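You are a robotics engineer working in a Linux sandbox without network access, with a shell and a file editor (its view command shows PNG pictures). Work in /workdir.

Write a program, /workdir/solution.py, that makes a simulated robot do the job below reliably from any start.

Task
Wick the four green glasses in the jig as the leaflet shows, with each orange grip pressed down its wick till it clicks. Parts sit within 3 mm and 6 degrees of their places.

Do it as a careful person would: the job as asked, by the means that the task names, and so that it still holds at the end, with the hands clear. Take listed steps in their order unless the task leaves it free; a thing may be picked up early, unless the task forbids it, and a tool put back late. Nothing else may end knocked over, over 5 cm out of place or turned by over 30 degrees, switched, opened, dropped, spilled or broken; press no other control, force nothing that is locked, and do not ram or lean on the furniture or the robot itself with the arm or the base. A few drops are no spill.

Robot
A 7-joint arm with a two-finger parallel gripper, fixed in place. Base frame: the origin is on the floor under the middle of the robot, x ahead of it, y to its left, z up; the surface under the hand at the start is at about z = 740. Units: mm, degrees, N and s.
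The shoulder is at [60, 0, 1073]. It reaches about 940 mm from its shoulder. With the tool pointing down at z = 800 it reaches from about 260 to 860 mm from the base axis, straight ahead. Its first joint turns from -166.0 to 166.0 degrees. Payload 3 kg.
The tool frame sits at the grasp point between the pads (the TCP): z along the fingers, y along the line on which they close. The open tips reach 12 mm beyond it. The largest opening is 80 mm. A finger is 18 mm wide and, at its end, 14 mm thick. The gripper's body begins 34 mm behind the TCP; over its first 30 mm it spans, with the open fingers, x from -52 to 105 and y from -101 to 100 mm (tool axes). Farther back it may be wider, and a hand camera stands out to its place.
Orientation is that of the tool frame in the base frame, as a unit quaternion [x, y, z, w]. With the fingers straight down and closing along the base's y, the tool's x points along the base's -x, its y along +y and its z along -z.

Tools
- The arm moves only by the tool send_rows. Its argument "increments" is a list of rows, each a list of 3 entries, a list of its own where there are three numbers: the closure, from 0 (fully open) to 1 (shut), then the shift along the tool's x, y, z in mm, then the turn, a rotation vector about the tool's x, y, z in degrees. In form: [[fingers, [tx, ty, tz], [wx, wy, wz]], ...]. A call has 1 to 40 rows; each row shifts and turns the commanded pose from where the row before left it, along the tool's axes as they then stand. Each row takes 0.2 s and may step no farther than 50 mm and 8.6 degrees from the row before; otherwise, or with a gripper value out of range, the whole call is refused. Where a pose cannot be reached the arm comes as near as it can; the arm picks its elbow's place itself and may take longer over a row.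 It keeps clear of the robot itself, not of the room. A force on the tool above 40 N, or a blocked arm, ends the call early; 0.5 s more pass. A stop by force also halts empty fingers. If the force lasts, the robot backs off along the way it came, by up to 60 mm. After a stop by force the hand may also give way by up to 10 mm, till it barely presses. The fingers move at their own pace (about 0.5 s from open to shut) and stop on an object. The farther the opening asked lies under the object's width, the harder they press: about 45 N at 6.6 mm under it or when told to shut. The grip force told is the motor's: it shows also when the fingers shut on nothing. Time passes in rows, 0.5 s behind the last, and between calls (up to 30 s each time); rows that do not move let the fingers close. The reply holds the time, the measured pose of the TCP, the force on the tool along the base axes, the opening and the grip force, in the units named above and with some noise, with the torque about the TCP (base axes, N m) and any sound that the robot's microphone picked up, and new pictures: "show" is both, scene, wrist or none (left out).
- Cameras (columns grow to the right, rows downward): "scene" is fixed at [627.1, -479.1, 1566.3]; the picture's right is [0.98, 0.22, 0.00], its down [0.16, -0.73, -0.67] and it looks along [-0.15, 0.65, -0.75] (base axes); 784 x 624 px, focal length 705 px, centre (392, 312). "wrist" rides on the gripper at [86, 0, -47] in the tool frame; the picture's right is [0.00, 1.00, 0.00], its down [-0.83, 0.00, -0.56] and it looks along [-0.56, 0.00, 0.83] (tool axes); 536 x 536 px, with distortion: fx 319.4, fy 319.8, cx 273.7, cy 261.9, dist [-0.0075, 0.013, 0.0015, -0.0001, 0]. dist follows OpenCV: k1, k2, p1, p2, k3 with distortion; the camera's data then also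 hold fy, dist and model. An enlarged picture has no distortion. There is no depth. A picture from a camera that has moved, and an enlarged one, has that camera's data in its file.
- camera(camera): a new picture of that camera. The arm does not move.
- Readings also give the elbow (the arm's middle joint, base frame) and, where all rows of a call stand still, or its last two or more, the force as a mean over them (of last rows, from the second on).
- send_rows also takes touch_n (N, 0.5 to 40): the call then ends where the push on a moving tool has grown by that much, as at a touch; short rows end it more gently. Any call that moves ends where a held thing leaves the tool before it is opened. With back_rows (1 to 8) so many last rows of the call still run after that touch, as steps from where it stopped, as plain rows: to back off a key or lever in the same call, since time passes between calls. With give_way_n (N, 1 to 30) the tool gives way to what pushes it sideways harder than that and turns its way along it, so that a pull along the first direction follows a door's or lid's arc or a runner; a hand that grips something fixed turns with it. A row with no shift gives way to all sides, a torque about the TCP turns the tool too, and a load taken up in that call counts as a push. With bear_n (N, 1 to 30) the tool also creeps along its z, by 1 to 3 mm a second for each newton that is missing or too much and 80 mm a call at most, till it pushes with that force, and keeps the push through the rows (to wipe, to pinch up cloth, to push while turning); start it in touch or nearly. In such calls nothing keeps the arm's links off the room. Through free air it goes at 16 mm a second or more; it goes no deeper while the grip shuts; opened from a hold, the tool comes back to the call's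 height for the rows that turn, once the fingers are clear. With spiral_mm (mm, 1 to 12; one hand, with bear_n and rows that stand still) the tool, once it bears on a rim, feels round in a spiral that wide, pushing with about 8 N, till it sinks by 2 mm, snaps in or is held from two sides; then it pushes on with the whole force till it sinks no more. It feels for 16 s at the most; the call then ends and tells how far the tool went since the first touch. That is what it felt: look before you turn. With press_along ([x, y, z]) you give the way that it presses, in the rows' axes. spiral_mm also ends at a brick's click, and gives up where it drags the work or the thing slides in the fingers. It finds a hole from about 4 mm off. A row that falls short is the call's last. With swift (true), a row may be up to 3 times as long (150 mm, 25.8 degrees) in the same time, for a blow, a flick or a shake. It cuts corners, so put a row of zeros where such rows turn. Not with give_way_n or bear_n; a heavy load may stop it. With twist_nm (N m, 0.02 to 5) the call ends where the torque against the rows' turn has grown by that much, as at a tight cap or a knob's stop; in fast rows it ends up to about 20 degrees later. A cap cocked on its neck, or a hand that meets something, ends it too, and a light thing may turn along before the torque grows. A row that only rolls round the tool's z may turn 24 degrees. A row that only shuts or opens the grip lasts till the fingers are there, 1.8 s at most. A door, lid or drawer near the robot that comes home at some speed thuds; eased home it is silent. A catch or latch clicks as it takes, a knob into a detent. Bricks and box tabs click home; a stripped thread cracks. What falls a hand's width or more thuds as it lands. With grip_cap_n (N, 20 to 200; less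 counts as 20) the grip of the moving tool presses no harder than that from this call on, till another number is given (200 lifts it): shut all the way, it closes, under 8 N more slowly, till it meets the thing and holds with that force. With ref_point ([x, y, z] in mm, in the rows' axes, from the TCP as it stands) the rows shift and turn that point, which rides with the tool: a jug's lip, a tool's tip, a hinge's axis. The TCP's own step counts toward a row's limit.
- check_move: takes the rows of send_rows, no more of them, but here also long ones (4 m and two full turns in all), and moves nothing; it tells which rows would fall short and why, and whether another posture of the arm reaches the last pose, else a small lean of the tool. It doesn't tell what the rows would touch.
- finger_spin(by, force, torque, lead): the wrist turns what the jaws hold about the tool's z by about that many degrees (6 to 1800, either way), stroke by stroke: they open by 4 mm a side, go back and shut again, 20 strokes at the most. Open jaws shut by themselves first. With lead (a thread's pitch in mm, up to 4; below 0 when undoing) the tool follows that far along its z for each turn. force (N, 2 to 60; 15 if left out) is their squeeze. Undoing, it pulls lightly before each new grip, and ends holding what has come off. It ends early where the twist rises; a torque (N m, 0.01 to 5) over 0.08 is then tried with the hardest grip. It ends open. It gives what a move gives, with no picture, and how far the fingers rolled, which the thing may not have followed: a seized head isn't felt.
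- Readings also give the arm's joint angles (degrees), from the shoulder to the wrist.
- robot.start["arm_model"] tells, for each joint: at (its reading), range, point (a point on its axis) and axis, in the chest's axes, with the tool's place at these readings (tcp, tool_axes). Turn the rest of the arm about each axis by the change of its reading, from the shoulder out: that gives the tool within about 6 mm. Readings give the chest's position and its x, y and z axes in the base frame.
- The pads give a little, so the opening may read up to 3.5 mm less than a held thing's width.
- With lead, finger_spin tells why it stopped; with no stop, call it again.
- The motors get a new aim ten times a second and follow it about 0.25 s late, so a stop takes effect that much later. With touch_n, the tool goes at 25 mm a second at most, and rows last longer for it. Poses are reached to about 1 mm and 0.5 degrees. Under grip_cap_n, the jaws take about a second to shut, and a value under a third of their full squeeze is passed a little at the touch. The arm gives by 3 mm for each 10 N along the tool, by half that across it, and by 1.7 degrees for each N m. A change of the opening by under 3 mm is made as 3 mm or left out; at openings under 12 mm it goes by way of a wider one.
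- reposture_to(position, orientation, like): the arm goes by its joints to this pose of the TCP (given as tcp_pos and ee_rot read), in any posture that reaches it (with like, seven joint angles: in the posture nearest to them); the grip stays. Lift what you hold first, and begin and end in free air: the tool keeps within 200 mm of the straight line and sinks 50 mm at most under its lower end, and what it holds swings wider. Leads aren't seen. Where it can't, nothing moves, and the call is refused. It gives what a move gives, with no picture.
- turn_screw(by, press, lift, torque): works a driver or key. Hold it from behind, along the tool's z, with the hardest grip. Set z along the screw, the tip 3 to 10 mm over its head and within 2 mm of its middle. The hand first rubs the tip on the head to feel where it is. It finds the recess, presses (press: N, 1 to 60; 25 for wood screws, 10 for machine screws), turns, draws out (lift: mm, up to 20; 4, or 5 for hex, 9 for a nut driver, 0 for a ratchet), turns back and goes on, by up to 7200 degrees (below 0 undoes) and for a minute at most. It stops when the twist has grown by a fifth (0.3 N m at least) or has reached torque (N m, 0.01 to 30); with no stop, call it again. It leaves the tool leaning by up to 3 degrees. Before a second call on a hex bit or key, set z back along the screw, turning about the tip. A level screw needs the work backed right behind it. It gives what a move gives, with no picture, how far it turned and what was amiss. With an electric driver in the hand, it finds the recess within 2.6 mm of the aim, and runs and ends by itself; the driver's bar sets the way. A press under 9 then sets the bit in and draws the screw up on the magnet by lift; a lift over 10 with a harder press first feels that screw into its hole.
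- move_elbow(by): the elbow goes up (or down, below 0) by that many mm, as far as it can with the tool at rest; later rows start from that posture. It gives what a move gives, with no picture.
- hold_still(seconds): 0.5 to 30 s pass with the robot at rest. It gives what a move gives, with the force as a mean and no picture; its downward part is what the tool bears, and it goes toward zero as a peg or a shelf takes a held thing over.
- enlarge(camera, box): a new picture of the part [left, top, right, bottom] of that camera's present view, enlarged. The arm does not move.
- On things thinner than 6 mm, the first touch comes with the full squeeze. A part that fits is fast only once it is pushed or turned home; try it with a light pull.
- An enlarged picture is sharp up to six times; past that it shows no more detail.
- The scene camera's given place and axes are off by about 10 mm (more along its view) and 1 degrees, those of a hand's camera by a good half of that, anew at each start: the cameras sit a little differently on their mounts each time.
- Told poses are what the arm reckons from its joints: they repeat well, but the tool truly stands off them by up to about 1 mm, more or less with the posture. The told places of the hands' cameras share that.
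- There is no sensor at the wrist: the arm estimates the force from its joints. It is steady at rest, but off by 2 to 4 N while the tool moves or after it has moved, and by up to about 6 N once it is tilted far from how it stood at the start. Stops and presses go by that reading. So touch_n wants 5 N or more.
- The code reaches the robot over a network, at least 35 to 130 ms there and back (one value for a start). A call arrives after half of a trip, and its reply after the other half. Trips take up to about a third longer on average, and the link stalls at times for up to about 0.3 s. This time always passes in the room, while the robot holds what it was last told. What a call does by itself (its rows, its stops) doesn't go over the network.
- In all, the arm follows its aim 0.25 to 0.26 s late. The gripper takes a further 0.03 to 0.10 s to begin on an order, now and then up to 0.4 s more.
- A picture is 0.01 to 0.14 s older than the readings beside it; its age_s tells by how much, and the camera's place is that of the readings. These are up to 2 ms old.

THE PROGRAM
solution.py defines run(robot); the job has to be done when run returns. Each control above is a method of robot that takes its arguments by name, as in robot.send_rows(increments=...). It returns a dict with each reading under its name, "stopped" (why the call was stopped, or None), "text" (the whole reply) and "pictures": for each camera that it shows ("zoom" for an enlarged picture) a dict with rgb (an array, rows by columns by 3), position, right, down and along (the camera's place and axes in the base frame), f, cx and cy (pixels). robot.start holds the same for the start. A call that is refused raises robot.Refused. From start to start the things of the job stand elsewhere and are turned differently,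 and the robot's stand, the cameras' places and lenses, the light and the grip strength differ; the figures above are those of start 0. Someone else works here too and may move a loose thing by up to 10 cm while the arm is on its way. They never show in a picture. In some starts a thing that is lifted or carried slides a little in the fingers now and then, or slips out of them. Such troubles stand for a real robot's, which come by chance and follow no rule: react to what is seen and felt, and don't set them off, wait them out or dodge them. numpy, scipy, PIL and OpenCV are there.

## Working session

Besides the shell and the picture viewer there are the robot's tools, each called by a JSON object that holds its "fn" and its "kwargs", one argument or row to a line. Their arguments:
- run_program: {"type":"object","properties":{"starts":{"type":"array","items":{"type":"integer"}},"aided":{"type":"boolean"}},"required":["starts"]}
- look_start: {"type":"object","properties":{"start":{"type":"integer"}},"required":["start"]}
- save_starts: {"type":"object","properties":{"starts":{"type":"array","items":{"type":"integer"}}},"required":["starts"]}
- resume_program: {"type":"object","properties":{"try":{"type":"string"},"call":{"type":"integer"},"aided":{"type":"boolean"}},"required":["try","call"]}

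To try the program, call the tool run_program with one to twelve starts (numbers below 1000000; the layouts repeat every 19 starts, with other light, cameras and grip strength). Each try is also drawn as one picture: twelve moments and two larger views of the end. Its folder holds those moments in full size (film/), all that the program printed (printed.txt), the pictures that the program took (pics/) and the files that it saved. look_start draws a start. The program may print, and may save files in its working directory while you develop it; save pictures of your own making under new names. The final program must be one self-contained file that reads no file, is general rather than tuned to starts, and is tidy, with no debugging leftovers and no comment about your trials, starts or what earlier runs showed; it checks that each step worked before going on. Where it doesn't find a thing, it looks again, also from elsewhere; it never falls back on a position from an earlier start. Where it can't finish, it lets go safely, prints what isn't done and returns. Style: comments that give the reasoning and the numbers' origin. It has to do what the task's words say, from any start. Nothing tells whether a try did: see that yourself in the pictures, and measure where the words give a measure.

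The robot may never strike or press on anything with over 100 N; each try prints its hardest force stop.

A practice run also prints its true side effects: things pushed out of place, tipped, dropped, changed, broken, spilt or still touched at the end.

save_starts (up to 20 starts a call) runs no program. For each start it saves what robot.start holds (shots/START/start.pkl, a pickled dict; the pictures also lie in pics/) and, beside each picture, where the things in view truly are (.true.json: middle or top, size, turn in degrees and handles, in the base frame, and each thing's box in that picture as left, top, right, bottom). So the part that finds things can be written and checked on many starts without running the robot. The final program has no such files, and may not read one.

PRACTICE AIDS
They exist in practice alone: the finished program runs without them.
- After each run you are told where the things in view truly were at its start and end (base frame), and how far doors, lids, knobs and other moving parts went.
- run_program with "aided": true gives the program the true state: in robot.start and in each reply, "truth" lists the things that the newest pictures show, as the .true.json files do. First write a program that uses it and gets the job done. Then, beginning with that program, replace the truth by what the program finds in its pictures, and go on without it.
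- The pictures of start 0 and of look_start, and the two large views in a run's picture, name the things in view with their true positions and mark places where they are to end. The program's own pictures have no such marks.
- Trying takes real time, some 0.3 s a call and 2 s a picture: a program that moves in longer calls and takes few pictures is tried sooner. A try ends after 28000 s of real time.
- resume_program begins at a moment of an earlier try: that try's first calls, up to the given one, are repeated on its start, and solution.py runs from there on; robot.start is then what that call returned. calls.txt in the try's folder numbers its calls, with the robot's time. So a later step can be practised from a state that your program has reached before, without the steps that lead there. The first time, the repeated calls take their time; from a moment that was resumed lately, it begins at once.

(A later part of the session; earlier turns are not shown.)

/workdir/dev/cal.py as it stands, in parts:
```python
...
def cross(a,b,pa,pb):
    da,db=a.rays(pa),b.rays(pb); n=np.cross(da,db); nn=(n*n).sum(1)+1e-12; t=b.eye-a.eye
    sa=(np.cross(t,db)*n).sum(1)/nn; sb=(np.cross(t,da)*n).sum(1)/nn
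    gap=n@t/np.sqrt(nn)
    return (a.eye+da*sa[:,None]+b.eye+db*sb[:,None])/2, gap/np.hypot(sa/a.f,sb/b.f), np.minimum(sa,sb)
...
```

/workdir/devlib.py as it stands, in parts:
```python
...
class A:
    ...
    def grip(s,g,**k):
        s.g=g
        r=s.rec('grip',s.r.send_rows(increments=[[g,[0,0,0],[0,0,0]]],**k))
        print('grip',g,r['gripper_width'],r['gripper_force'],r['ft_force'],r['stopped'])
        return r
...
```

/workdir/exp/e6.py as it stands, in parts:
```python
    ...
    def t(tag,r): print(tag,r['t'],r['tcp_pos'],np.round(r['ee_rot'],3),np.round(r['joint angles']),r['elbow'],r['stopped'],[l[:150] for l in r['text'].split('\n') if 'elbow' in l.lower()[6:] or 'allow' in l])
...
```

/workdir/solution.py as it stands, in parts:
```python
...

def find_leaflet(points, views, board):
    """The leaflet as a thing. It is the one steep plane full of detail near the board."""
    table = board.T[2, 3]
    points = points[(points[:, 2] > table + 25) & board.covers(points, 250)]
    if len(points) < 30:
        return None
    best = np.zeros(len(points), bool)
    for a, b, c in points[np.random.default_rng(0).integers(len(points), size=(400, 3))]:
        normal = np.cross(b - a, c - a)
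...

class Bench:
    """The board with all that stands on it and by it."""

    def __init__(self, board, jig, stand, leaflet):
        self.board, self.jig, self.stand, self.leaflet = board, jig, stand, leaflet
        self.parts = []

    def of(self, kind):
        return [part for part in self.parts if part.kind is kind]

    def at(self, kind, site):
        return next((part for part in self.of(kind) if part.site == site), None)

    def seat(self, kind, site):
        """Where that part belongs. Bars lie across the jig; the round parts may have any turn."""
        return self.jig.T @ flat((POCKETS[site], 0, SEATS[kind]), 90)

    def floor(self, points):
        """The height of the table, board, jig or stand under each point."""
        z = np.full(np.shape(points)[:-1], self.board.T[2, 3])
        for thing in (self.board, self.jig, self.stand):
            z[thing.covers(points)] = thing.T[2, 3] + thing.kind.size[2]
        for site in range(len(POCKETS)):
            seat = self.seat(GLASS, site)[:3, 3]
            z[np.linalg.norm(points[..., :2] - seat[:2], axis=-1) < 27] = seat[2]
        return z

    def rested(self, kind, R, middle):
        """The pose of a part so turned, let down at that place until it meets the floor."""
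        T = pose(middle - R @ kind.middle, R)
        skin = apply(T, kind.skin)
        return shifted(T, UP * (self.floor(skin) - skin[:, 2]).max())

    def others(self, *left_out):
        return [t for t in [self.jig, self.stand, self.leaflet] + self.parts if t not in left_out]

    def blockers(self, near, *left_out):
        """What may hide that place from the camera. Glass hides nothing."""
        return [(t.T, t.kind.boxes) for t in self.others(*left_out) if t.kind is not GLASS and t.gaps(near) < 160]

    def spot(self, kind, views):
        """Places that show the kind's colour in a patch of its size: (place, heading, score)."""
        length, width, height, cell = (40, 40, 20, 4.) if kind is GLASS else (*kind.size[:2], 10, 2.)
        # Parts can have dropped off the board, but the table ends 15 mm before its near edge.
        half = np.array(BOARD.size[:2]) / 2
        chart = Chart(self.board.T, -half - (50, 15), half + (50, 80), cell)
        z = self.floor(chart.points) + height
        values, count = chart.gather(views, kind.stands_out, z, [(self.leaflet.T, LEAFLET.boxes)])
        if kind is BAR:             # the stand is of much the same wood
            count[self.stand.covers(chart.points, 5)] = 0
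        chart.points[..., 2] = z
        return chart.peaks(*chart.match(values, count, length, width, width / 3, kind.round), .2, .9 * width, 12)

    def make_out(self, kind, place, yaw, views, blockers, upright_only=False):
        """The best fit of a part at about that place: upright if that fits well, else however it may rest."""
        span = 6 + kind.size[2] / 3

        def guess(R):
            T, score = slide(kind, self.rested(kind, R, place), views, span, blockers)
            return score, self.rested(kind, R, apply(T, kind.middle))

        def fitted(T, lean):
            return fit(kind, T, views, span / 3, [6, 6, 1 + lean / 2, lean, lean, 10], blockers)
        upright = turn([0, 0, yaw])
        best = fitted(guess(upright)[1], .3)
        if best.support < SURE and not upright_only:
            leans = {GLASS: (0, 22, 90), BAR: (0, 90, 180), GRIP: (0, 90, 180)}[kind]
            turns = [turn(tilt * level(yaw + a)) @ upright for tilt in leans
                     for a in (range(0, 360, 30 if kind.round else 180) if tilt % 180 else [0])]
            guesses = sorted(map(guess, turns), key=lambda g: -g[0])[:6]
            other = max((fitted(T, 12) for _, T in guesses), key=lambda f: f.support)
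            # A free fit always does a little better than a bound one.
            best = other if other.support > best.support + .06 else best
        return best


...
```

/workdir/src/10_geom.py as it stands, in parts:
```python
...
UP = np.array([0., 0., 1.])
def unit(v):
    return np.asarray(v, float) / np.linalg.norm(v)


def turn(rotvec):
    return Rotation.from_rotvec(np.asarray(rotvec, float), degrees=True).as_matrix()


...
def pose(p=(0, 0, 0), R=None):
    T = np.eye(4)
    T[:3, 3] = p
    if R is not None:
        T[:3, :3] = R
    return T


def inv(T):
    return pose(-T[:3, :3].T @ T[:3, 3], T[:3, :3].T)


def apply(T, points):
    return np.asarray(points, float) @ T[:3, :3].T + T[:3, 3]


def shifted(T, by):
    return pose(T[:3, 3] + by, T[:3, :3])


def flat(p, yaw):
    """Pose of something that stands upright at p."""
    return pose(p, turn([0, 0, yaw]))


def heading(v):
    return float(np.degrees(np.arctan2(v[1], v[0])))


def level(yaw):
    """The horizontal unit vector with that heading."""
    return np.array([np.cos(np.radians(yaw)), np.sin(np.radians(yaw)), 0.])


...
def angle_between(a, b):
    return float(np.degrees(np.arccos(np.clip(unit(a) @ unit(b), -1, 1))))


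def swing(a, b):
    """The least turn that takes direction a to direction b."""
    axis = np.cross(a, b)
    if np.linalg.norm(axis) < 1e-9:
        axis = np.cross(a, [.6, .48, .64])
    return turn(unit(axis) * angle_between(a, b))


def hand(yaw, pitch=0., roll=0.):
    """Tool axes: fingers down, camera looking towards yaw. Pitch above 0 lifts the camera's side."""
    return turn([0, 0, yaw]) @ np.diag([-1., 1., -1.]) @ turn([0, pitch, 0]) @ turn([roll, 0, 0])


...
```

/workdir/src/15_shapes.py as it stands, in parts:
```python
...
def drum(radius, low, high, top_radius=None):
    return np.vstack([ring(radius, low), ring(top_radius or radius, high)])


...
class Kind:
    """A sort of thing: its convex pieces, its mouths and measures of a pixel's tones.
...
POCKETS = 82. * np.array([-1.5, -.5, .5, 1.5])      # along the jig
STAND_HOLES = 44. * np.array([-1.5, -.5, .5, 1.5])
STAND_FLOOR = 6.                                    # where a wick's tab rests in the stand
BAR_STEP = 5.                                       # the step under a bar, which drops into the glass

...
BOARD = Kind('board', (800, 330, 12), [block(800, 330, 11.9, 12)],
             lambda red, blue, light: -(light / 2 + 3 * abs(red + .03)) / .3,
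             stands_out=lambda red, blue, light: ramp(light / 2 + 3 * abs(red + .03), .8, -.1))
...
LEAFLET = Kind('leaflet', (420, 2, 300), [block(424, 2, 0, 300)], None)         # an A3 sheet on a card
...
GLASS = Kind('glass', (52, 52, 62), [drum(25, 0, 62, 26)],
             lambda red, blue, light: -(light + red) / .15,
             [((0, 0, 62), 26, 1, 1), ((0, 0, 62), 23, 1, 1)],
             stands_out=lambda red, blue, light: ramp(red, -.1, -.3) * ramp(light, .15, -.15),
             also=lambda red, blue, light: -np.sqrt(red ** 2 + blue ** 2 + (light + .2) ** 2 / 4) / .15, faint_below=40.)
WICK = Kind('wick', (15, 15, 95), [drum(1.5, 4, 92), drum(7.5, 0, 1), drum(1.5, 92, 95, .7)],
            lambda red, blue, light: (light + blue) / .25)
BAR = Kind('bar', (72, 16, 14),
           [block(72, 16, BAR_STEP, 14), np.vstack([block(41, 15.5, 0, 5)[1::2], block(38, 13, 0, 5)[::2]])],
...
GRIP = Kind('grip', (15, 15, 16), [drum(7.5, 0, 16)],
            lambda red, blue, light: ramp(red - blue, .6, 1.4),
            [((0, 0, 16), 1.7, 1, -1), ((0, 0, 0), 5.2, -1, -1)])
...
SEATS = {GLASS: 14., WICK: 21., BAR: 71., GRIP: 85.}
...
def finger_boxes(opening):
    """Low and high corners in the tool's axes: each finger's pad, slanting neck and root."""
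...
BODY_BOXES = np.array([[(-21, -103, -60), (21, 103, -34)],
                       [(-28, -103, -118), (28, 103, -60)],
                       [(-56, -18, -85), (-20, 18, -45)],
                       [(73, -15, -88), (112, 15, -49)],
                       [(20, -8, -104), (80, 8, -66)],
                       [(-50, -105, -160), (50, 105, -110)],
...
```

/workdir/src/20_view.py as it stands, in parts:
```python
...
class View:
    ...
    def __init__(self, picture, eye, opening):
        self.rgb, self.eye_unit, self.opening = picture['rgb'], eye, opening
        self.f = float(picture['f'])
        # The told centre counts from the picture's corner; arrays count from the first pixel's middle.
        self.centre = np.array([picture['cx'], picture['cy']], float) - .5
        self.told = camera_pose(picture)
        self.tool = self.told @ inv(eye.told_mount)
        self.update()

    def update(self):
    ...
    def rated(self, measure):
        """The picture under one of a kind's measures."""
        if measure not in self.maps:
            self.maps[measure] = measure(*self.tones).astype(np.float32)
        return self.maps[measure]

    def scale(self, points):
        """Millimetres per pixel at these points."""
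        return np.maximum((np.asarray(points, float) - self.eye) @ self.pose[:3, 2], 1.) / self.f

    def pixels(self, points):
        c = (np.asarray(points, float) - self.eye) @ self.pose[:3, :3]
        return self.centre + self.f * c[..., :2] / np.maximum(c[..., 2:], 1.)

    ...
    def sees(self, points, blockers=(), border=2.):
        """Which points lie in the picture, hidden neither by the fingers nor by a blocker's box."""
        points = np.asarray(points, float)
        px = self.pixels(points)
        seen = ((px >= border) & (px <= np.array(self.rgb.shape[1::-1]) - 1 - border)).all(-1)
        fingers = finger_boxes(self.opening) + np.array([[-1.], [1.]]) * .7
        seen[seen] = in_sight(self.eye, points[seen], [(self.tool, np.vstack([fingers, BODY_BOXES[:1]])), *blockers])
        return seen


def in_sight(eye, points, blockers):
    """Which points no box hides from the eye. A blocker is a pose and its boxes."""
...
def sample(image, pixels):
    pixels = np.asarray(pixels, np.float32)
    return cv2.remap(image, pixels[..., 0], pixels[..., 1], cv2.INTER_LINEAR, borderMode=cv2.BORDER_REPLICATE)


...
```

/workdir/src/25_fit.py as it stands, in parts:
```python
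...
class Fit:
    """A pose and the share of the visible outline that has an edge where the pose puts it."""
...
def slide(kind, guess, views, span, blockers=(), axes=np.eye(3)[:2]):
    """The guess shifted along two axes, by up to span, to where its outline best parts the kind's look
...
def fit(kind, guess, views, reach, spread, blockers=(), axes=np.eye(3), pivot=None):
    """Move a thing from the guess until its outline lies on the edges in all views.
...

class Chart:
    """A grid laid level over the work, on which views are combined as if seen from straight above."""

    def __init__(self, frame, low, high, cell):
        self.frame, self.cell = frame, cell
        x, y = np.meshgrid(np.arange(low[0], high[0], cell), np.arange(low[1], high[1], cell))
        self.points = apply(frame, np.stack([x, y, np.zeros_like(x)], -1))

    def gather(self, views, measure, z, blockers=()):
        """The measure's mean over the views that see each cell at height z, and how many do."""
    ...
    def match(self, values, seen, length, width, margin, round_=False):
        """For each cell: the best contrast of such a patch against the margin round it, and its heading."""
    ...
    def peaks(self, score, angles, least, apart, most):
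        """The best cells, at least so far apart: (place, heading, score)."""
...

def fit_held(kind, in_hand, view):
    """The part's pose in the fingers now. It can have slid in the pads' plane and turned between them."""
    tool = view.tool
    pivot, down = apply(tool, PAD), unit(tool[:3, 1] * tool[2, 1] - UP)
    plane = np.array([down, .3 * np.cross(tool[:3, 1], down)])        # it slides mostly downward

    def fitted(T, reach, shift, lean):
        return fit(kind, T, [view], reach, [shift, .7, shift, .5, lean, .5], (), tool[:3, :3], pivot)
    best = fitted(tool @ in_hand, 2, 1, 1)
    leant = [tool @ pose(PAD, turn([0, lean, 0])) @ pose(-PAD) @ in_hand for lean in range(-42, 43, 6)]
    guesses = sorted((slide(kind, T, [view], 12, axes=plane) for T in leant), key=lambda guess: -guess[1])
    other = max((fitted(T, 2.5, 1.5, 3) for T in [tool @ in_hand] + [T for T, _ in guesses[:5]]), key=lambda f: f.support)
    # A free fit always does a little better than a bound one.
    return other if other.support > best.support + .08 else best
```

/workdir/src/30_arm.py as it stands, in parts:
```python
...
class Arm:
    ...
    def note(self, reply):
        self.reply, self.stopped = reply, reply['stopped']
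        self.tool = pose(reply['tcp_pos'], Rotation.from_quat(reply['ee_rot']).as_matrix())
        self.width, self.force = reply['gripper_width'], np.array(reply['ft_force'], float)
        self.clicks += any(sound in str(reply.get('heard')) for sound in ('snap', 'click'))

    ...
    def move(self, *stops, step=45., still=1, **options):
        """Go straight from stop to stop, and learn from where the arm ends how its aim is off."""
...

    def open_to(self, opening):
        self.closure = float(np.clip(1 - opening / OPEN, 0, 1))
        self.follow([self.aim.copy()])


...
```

```bash
cd /workdir && cp -r src /tmp/src_before && python3 - <<'E'
import re
def sub(f,a,b,n=1):
    s=open(f).read(); assert s.count(a)==n,(f,a,s.count(a)); open(f,'w').write(s.replace(a,b))
# shapes
sub('src/15_shapes.py',"""BAR = Kind('bar',""","""# The tab of a wick that is pinched in the fingers looks narrower along their closing line, the more the harder the grip.
TABS = [Kind('tab', (15, 15 * share, 1), [drum(7.5, 0, .6) * (1, share, 1)], WICK.looks)
        for share in (.82, .7, .76, .88, .94, 1)]
BAR = Kind('bar',""")
sub('src/15_shapes.py',"""BAR_STEP = 5. ""","""RECESS = 3.                                         # how far the seat of the tab lies under the glass's floor
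BAR_STEP = 5. """)
# view
sub('src/20_view.py',"""        self.tool = self.told @ inv(eye.told_mount)
""","""        self.tool = self.told @ inv(eye.told_mount)
        self.hand = [(self.tool, np.vstack([finger_boxes(opening) + np.array([[-.7], [.7]]), BODY_BOXES[:1]]))]
""")
sub('src/20_view.py',"""        self.rgb, self.eye_unit, self.opening = picture['rgb'], eye, opening
""","""        self.rgb, self.eye_unit = picture['rgb'], eye
""")
sub('src/20_view.py',"""        fingers = finger_boxes(self.opening) + np.array([[-1.], [1.]]) * .7
        seen[seen] = in_sight(self.eye, points[seen], [(self.tool, np.vstack([fingers, BODY_BOXES[:1]])), *blockers])
        return seen
""","""        seen[seen] = in_sight(self.eye, points[seen], [*self.hand, *blockers])
        return seen

    def at_height(self, points, z):
        \"\"\"Where the lines of sight to these points cross that height.\"\"\"
        return self.eye + (points - self.eye) * (z - self.eye[2]) / (points[..., 2:] - self.eye[2])
""")
sub('src/20_view.py',"hidden neither by the fingers nor by","hidden neither by the hand nor by")
# fit
s=open('src/25_fit.py').read()
i=s.index('class Chart:'); j=s.index('def fit_held')
chart,held=s[i:j].rstrip('\n'),s[j:].rstrip('\n')
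s=s[:i]+held+'''


def find_tab(view, near):
    """The held wick's tab, if it lay at the height of that point; None if it is not to be seen there."""
    guess = flat(near, heading(view.tool[:3, 1]) - 90)
    for span in (16, 3):
        guess, _ = slide(TABS[0], guess, [view], span)
    best = max((fit(tab, guess, [view], 1.5, [2, 2, .01, .01, .01, .01]) for tab in TABS), key=lambda f: f.support)
    return best.T[:3, 3] if best.support > .7 and best.seen > .5 else None


def find_threads(views, low, high, allowed):
    """The ends of straight, thin, white lines between two heights, the longest first.

    A point in space is kept if it is allowed and most views that see it show such a line there.
    """
    ridges, wide = [], []
    for view in views:
        per_mm = 1 / view.scale(view.at_height(view.eye + view.pose[:3, 2], (low + high) / 2))
        ridge = cv2.morphologyEx(view.rated(WICK.looks), cv2.MORPH_TOPHAT, np.ones((int(8 * per_mm) + 2,) * 2))
        ridges.append(ridge > 2)
        wide.append(cv2.dilate(ridges[-1].astype(np.float32), np.ones((3, 3))))
    clouds = [np.zeros((0, 3))]
    for view, ridge in zip(views, ridges):
        rays = view.rays(2 * np.argwhere(ridge[::2, ::2])[:, ::-1])
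        points = view.at_height(view.eye + rays[rays[:, 2] < -.2, None], np.arange(low, high, 1.5)[:, None])
        if len(points):
            seen = np.array([other.sees(points) for other in views])
            hits = (seen * [sample(image, other.pixels(points)) > .5 for other, image in zip(views, wide)]).sum(0)
            clouds.append(points[(hits >= 2) & (hits > .7 * seen.sum(0))])
    cloud = np.unique(np.round(np.vstack(clouds) / 1.5), axis=0) * 1.5
    cloud, threads, random = cloud[allowed(cloud)], [], np.random.default_rng(0)
    while len(threads) < 6 and len(cloud) > 20:
        best, tree = np.zeros((0, 3)), cKDTree(cloud)
        for a in cloud[random.integers(len(cloud), size=250)]:
            around = cloud[tree.query_ball_point(a, WICK.size[2] * .6)]
            for b in around[random.integers(len(around), size=4)]:
                if np.linalg.norm(b - a) > 15:
                    line = around[np.linalg.norm(np.cross(around - a, unit(b - a)), axis=1) < 2.5]
                    best = line if len(line) > len(best) else best
        if len(best) < 20:
            break
        centre = best.mean(0)
        axis = np.linalg.svd(best - centre, full_matrices=False)[2][0]
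        along, off = (cloud - centre) @ axis, np.linalg.norm(np.cross(cloud - centre, axis), axis=1)
        inside = abs(along) < WICK.size[2] * .8
        threads.append(centre + np.percentile(along[inside & (off < 2.5)], [.5, 99.5])[:, None] * axis)
        cloud = cloud[~inside | (off > 6)]
    return threads


'''+chart+'\n'
open('src/25_fit.py','w').write(s)
# arm
sub('src/30_arm.py',"""        self.reply, self.stopped = reply, reply['stopped']
""","""        self.reply, self.joints = reply, reply['joint angles']
        self.stopped = reply['stopped'] or ('out of reach' if 'out of reach' in reply['text'] else None)
""")
sub('src/30_arm.py',"""    def open_to(self""","""    def raise_elbow(self):
        \"\"\"From move to move the elbow sags sideways (the third joint turns), until the first joint meets its stop.\"\"\"
        for _ in range(3):
            if abs(self.joints[2]) > 15:
                self.note(self.robot.move_elbow(by=200))

    def unwind(self, z):
        \"\"\"Get back to the posture with the elbow on top, at a height where the hand may swing wide.\"\"\"
        self.move(pose((*self.aim[:2, 3], z), self.aim[:3, :3]))
        bearing = self.bearing(self.tool[:3, 3])
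        # The joints' angles are those of an arm that holds its hand straight down at middle reach.
        self.note(self.robot.reposture_to(position=(480 * level(bearing) + UP * z).tolist(),
                                          orientation=Rotation.from_matrix(hand(bearing)).as_quat().tolist(),
                                          like=[bearing, 0, 0, 110, 0, 70, 0]))
        self.aim = self.tool.copy()

    def open_to(self""")
E
cat > src/40_bench.py <<'E'
# ---------------------------------------------------------------- what stands where

TABLE_GUESS = 740.          # the task's figure; the pictures then give the true height
SURE, FAIR = .8, .55        # shares of an outline that are found: no need to look further; the thing is there
SITES = range(len(POCKETS))


class Thing:
    def __init__(self, kind, T):
        self.kind, self.T = kind, T
        self.site = None            # the pocket at which it is seated
        self.doubted = False        # it needs a close look
        self.confirmed = False      # it has just had one

    @property
    def middle(self):
        return apply(self.T, self.kind.middle)

    @property
    def tilt(self):
        return angle_between(self.T[:3, 2], UP)

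    @property
    def top(self):
        return self.T[2, 3] + self.kind.size[2]

    def skin(self):
        return apply(self.T, self.kind.skin)

    def covers(self, points, margin=0.):
        """Which points lie over or under this level thing."""
        local = abs(apply(inv(self.T), points)[..., :2])
        if self.kind.round:
            return np.linalg.norm(local, axis=-1) < self.kind.size[0] / 2 + margin
        return (local < np.array(self.kind.size[:2]) / 2 + margin).all(-1)

    def gaps(self, points):
        """How far the points are from it; below 0 inside."""
        local = apply(inv(self.T), points).reshape(-1, 3)
        if self.kind.round:
            local = np.column_stack([np.hypot(local[:, 0], local[:, 1]), np.zeros(len(local)), local[:, 2]])
        return box_gaps(local, self.kind.boxes).min(1).reshape(np.shape(points)[:-1])


def box_gaps(points, boxes):
    """Signed distances, points by boxes."""
    d = np.maximum(boxes[:, 0] - points[:, None], points[:, None] - boxes[:, 1])
    return np.linalg.norm(np.maximum(d, 0), axis=-1) + np.minimum(d.max(-1), 0)


def best_of(fits):
    return max(fits, key=lambda f: f.support, default=Fit(np.eye(4), 0., [], 0.))


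def find_block(kind, views, chart, floor, z_spread):
    """The board, the jig or the stand: found on the chart by its colour and size, then fitted."""
    score, angles = chart.match(*chart.gather(views, kind.stands_out, floor + kind.size[2]), *kind.size[:2], 12)
    # The table's own edge runs close beside the board's, so guesses to either side are tried too.
    best = best_of(fit(kind, flat([*p[:2], floor] + aside * level(yaw + 90), yaw), views, 10, [15, 15, z_spread, .05, .05, 4])
                   for p, yaw, _ in chart.peaks(score, angles, .12, 40, 2) for aside in (0, -12, 12))
    return Thing(kind, best.T) if best.support > .45 else None


E
python3 - <<'E'
s=open('/tmp/src_before/40_bench.py').read()
leaf=s[s.index('def find_leaflet'):s.index('class Bench')]
open('/workdir/src/40_bench.py','a').write(leaf+'''class Bench:
    """The board with all that stands on it and by it."""

    def __init__(self, board, jig, stand, leaflet):
        self.board, self.jig, self.stand, self.leaflet = board, jig, stand, leaflet
        self.parts = []

    def of(self, kind):
        return [part for part in self.parts if part.kind is kind]

    def lacks(self, kind):
        return len(self.of(kind)) < len(SITES)

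    def at(self, kind, site):
        return next((part for part in self.of(kind) if part.site == site), None)

    def next_kind(self, site):
        """What the site needs next; None if it has all."""
        return next((kind for kind in SEATS if not self.at(kind, site)), None)

    def seat(self, kind, site):
        """Where that part belongs. Bars lie across the jig; the round parts may have any turn."""
        return self.jig.T @ flat((POCKETS[site], 0, SEATS[kind]), 90)

    def homes(self, kind):
        """The seats, and for wicks also the stand's holes."""
        holes = [self.stand.T @ pose((x, 0, STAND_FLOOR)) for x in STAND_HOLES if kind is WICK]
        return holes + [self.seat(kind, site) for site in SITES]

    def sits(self, part, site):
        """Whether the part is in its seat there. A grip counts as soon as it is on the wick."""
        offset = inv(self.seat(part.kind, site)) @ part.T
        return (np.hypot(*offset[:2, 3]) < 2.8 and -3 < offset[2, 3] < (12 if part.kind is GRIP else 3) and part.tilt < 4
                and (part.kind.round or abs(offset[1, 0]) < np.sin(np.radians(5))))

    def settle(self):
        """Work out anew which parts are seated, from the glasses upward."""
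        for part in self.parts:
            part.site = None
        for kind, site in itertools.product(SEATS, SITES):
            for part in self.of(kind):
                if self.next_kind(site) is kind and self.sits(part, site):
                    part.site = site

    def in_the_way(self, site):
        """The loose parts in or over that pocket."""
        glass = Thing(GLASS, self.seat(GLASS, site))
        return [part for part in self.parts if part.site is None and glass.covers(part.skin()).any()]

    def floor(self, points, below=-np.inf):
        """The height of the table, board, jig or stand under each point, or of a seated part that ends below that."""
        z = np.full(np.shape(points)[:-1], self.board.T[2, 3])
        for thing in (self.board, self.jig, self.stand):
            z[thing.covers(points)] = thing.top
        for site in SITES:
            seat = self.seat(GLASS, site)[:3, 3]
            z[np.linalg.norm(points[..., :2] - seat[:2], axis=-1) < 27] = seat[2]
        for part in self.of(GLASS) + self.of(BAR):
            if part.site is not None and part.top < below:
                z[part.covers(points)] = part.top
        return z

    def rested(self, kind, R, middle):
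        """The pose of a part so turned, let down from that place until it meets something."""
        T = pose(middle - R @ kind.middle, R)
        skin = apply(T, kind.skin)
        return shifted(T, UP * (self.floor(skin, middle[2] + 3) - skin[:, 2]).max())

    def others(self, *left_out):
        return [t for t in [self.jig, self.stand, self.leaflet] + self.parts if t not in left_out]

    def blockers(self, near, *left_out):
        """What may hide that place from the camera. Glass hides nothing."""
        return [(t.T, t.kind.boxes) for t in self.others(*left_out) if t.kind is not GLASS and t.gaps(near) < 160]

    def spot(self, kind, views):
        """Places that show the kind's colour in a patch of its size: (place, heading, score)."""
        length, width, height, cell = (40, 40, 20, 4.) if kind is GLASS else (*kind.size[:2], 10, 2.)
        # Parts can have dropped off the board, but the table ends 15 mm before its near edge.
        half = np.array(BOARD.size[:2]) / 2
        charts = [Chart(self.board.T, -half - (50, 15), half + (50, 80), cell)]
        charts[0].points[..., 2] = self.floor(charts[0].points) + height
        if kind is not GLASS and self.at(GLASS, 0):         # or they lie on top of the glasses
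            charts.append(Chart(shifted(self.jig.T, UP * SEATS[GRIP]), (-200, -80), (200, 80), cell))
        found = []
        for chart in charts:
            values, count = chart.gather(views, kind.stands_out, chart.points[..., 2], [(self.leaflet.T, LEAFLET.boxes)])
            if kind is BAR:             # the stand is of much the same wood
                count[self.stand.covers(chart.points, 5)] = 0
            found += chart.peaks(*chart.match(values, count, length, width, width / 3, kind.round), .2, .9 * width, 12)
        return found

    def propped(self, part):
        """Whether the part stands on a step or touches something, so that it could rest at a slant."""
        skin = part.skin()
        foot = skin[skin[:, 2] < skin[:, 2].min() + 16]
        return np.ptp(self.floor(foot)) > 3 or any(thing.gaps(skin).min() < 2 for thing in self.others()
                                                   if np.linalg.norm(thing.middle - part.middle) > 6)

    def refit(self, kind, T, views, blockers):
        """A fit that keeps to the height and the lean of a pose in which the part can rest."""
        if kind is WICK:
            return fit(kind, T, views, 3, [1, 1, .5, 1, 1, .01], blockers, pivot=T[:3, 3])
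        return fit(kind, T, views, 2 + kind.size[2] / 9, [6, 6, 1.2, .3, .3, 10], blockers)

    def stray_wicks(self, views, *left_out):
        """Fits of the wicks that these views show besides the known ones, however they lie."""
        known = [thing for thing in self.others(*left_out) if thing.kind is not GLASS]

        def allowed(points):
            return (self.board.covers(points, 80) & (points[:, 2] > self.floor(points) - 1)
                    & np.all([thing.gaps(points) > (4 if thing.kind is WICK else 0) for thing in known], 0))
        fits = []
        for ends in find_threads(views, self.board.T[2, 3], self.jig.T[2, 3] + 130, allowed):
            # The tab may be at either end, and either end may be hidden.
            guesses = [pose(start, swing(UP, b - a)) for a, b in (ends, ends[::-1])
                       for start in (a, a - 4 * unit(b - a), b - WICK.size[2] * unit(b - a))]
            blockers = self.blockers(ends.mean(0), *left_out)
            fits.append(best_of(fit(WICK, T, views, 4, [2, 2, 5, 3, 3, .01], blockers, T[:3, :3]) for T in guesses))
        return fits

    def make_out(self, kind, place, yaw, views, *left_out, upright_only=False):
        """The best fit of a part at about that place: at home or upright if that fits well, else however it may rest."""
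        span, blockers = 6 + kind.size[2] / 3, self.blockers(place, *left_out)

        def guess(R):
            T, score = slide(kind, self.rested(kind, R, place), views, span, blockers)
            return score, self.rested(kind, R, apply(T, kind.middle))

        def free(T):
            f = fit(kind, T, views, span / 3, [6, 6, 7, 12, 12, 10], blockers)
            part = Thing(kind, f.T)
            if self.propped(part):
                return f
            # On a flat floor it can only stand, lie or stand on its head.
            R = f.T[:3, :3]
            face = R[2] * (abs(R[2]) == abs(R[2]).max()) if not kind.round or abs(R[2, 2]) > .7 else R[2] * (1, 1, 0)
            return self.refit(kind, self.rested(kind, swing(R @ face, UP) @ R, part.middle), views, blockers)
        upright = turn([0, 0, yaw])
        rests = [T for T in self.homes(kind) if np.linalg.norm(apply(T, kind.middle) - place) < 22]
        best = best_of(self.refit(kind, T, views, blockers) for T in rests + ([] if kind is WICK else [guess(upright)[1]]))
        if best.support > SURE or upright_only:
            return best
        if kind is WICK:
            other = best_of(f for f in self.stray_wicks(views, *left_out) if Thing(kind, f.T).gaps(place) < 25)
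        else:
            turns = [turn(tilt * level(yaw + a)) @ upright for tilt in ((0, 22, 90) if kind is GLASS else (0, 90, 180))
                     for a in (range(0, 360, 30 if kind.round else 180) if tilt % 180 else [0])]
            other = best_of(free(T) for _, T in sorted(map(guess, turns), key=lambda g: -g[0])[:6])
        # A free fit always does a little better than a bound one.
        return other if other.support > best.support + .06 else best
''')
E
```

```text
(no output)
```

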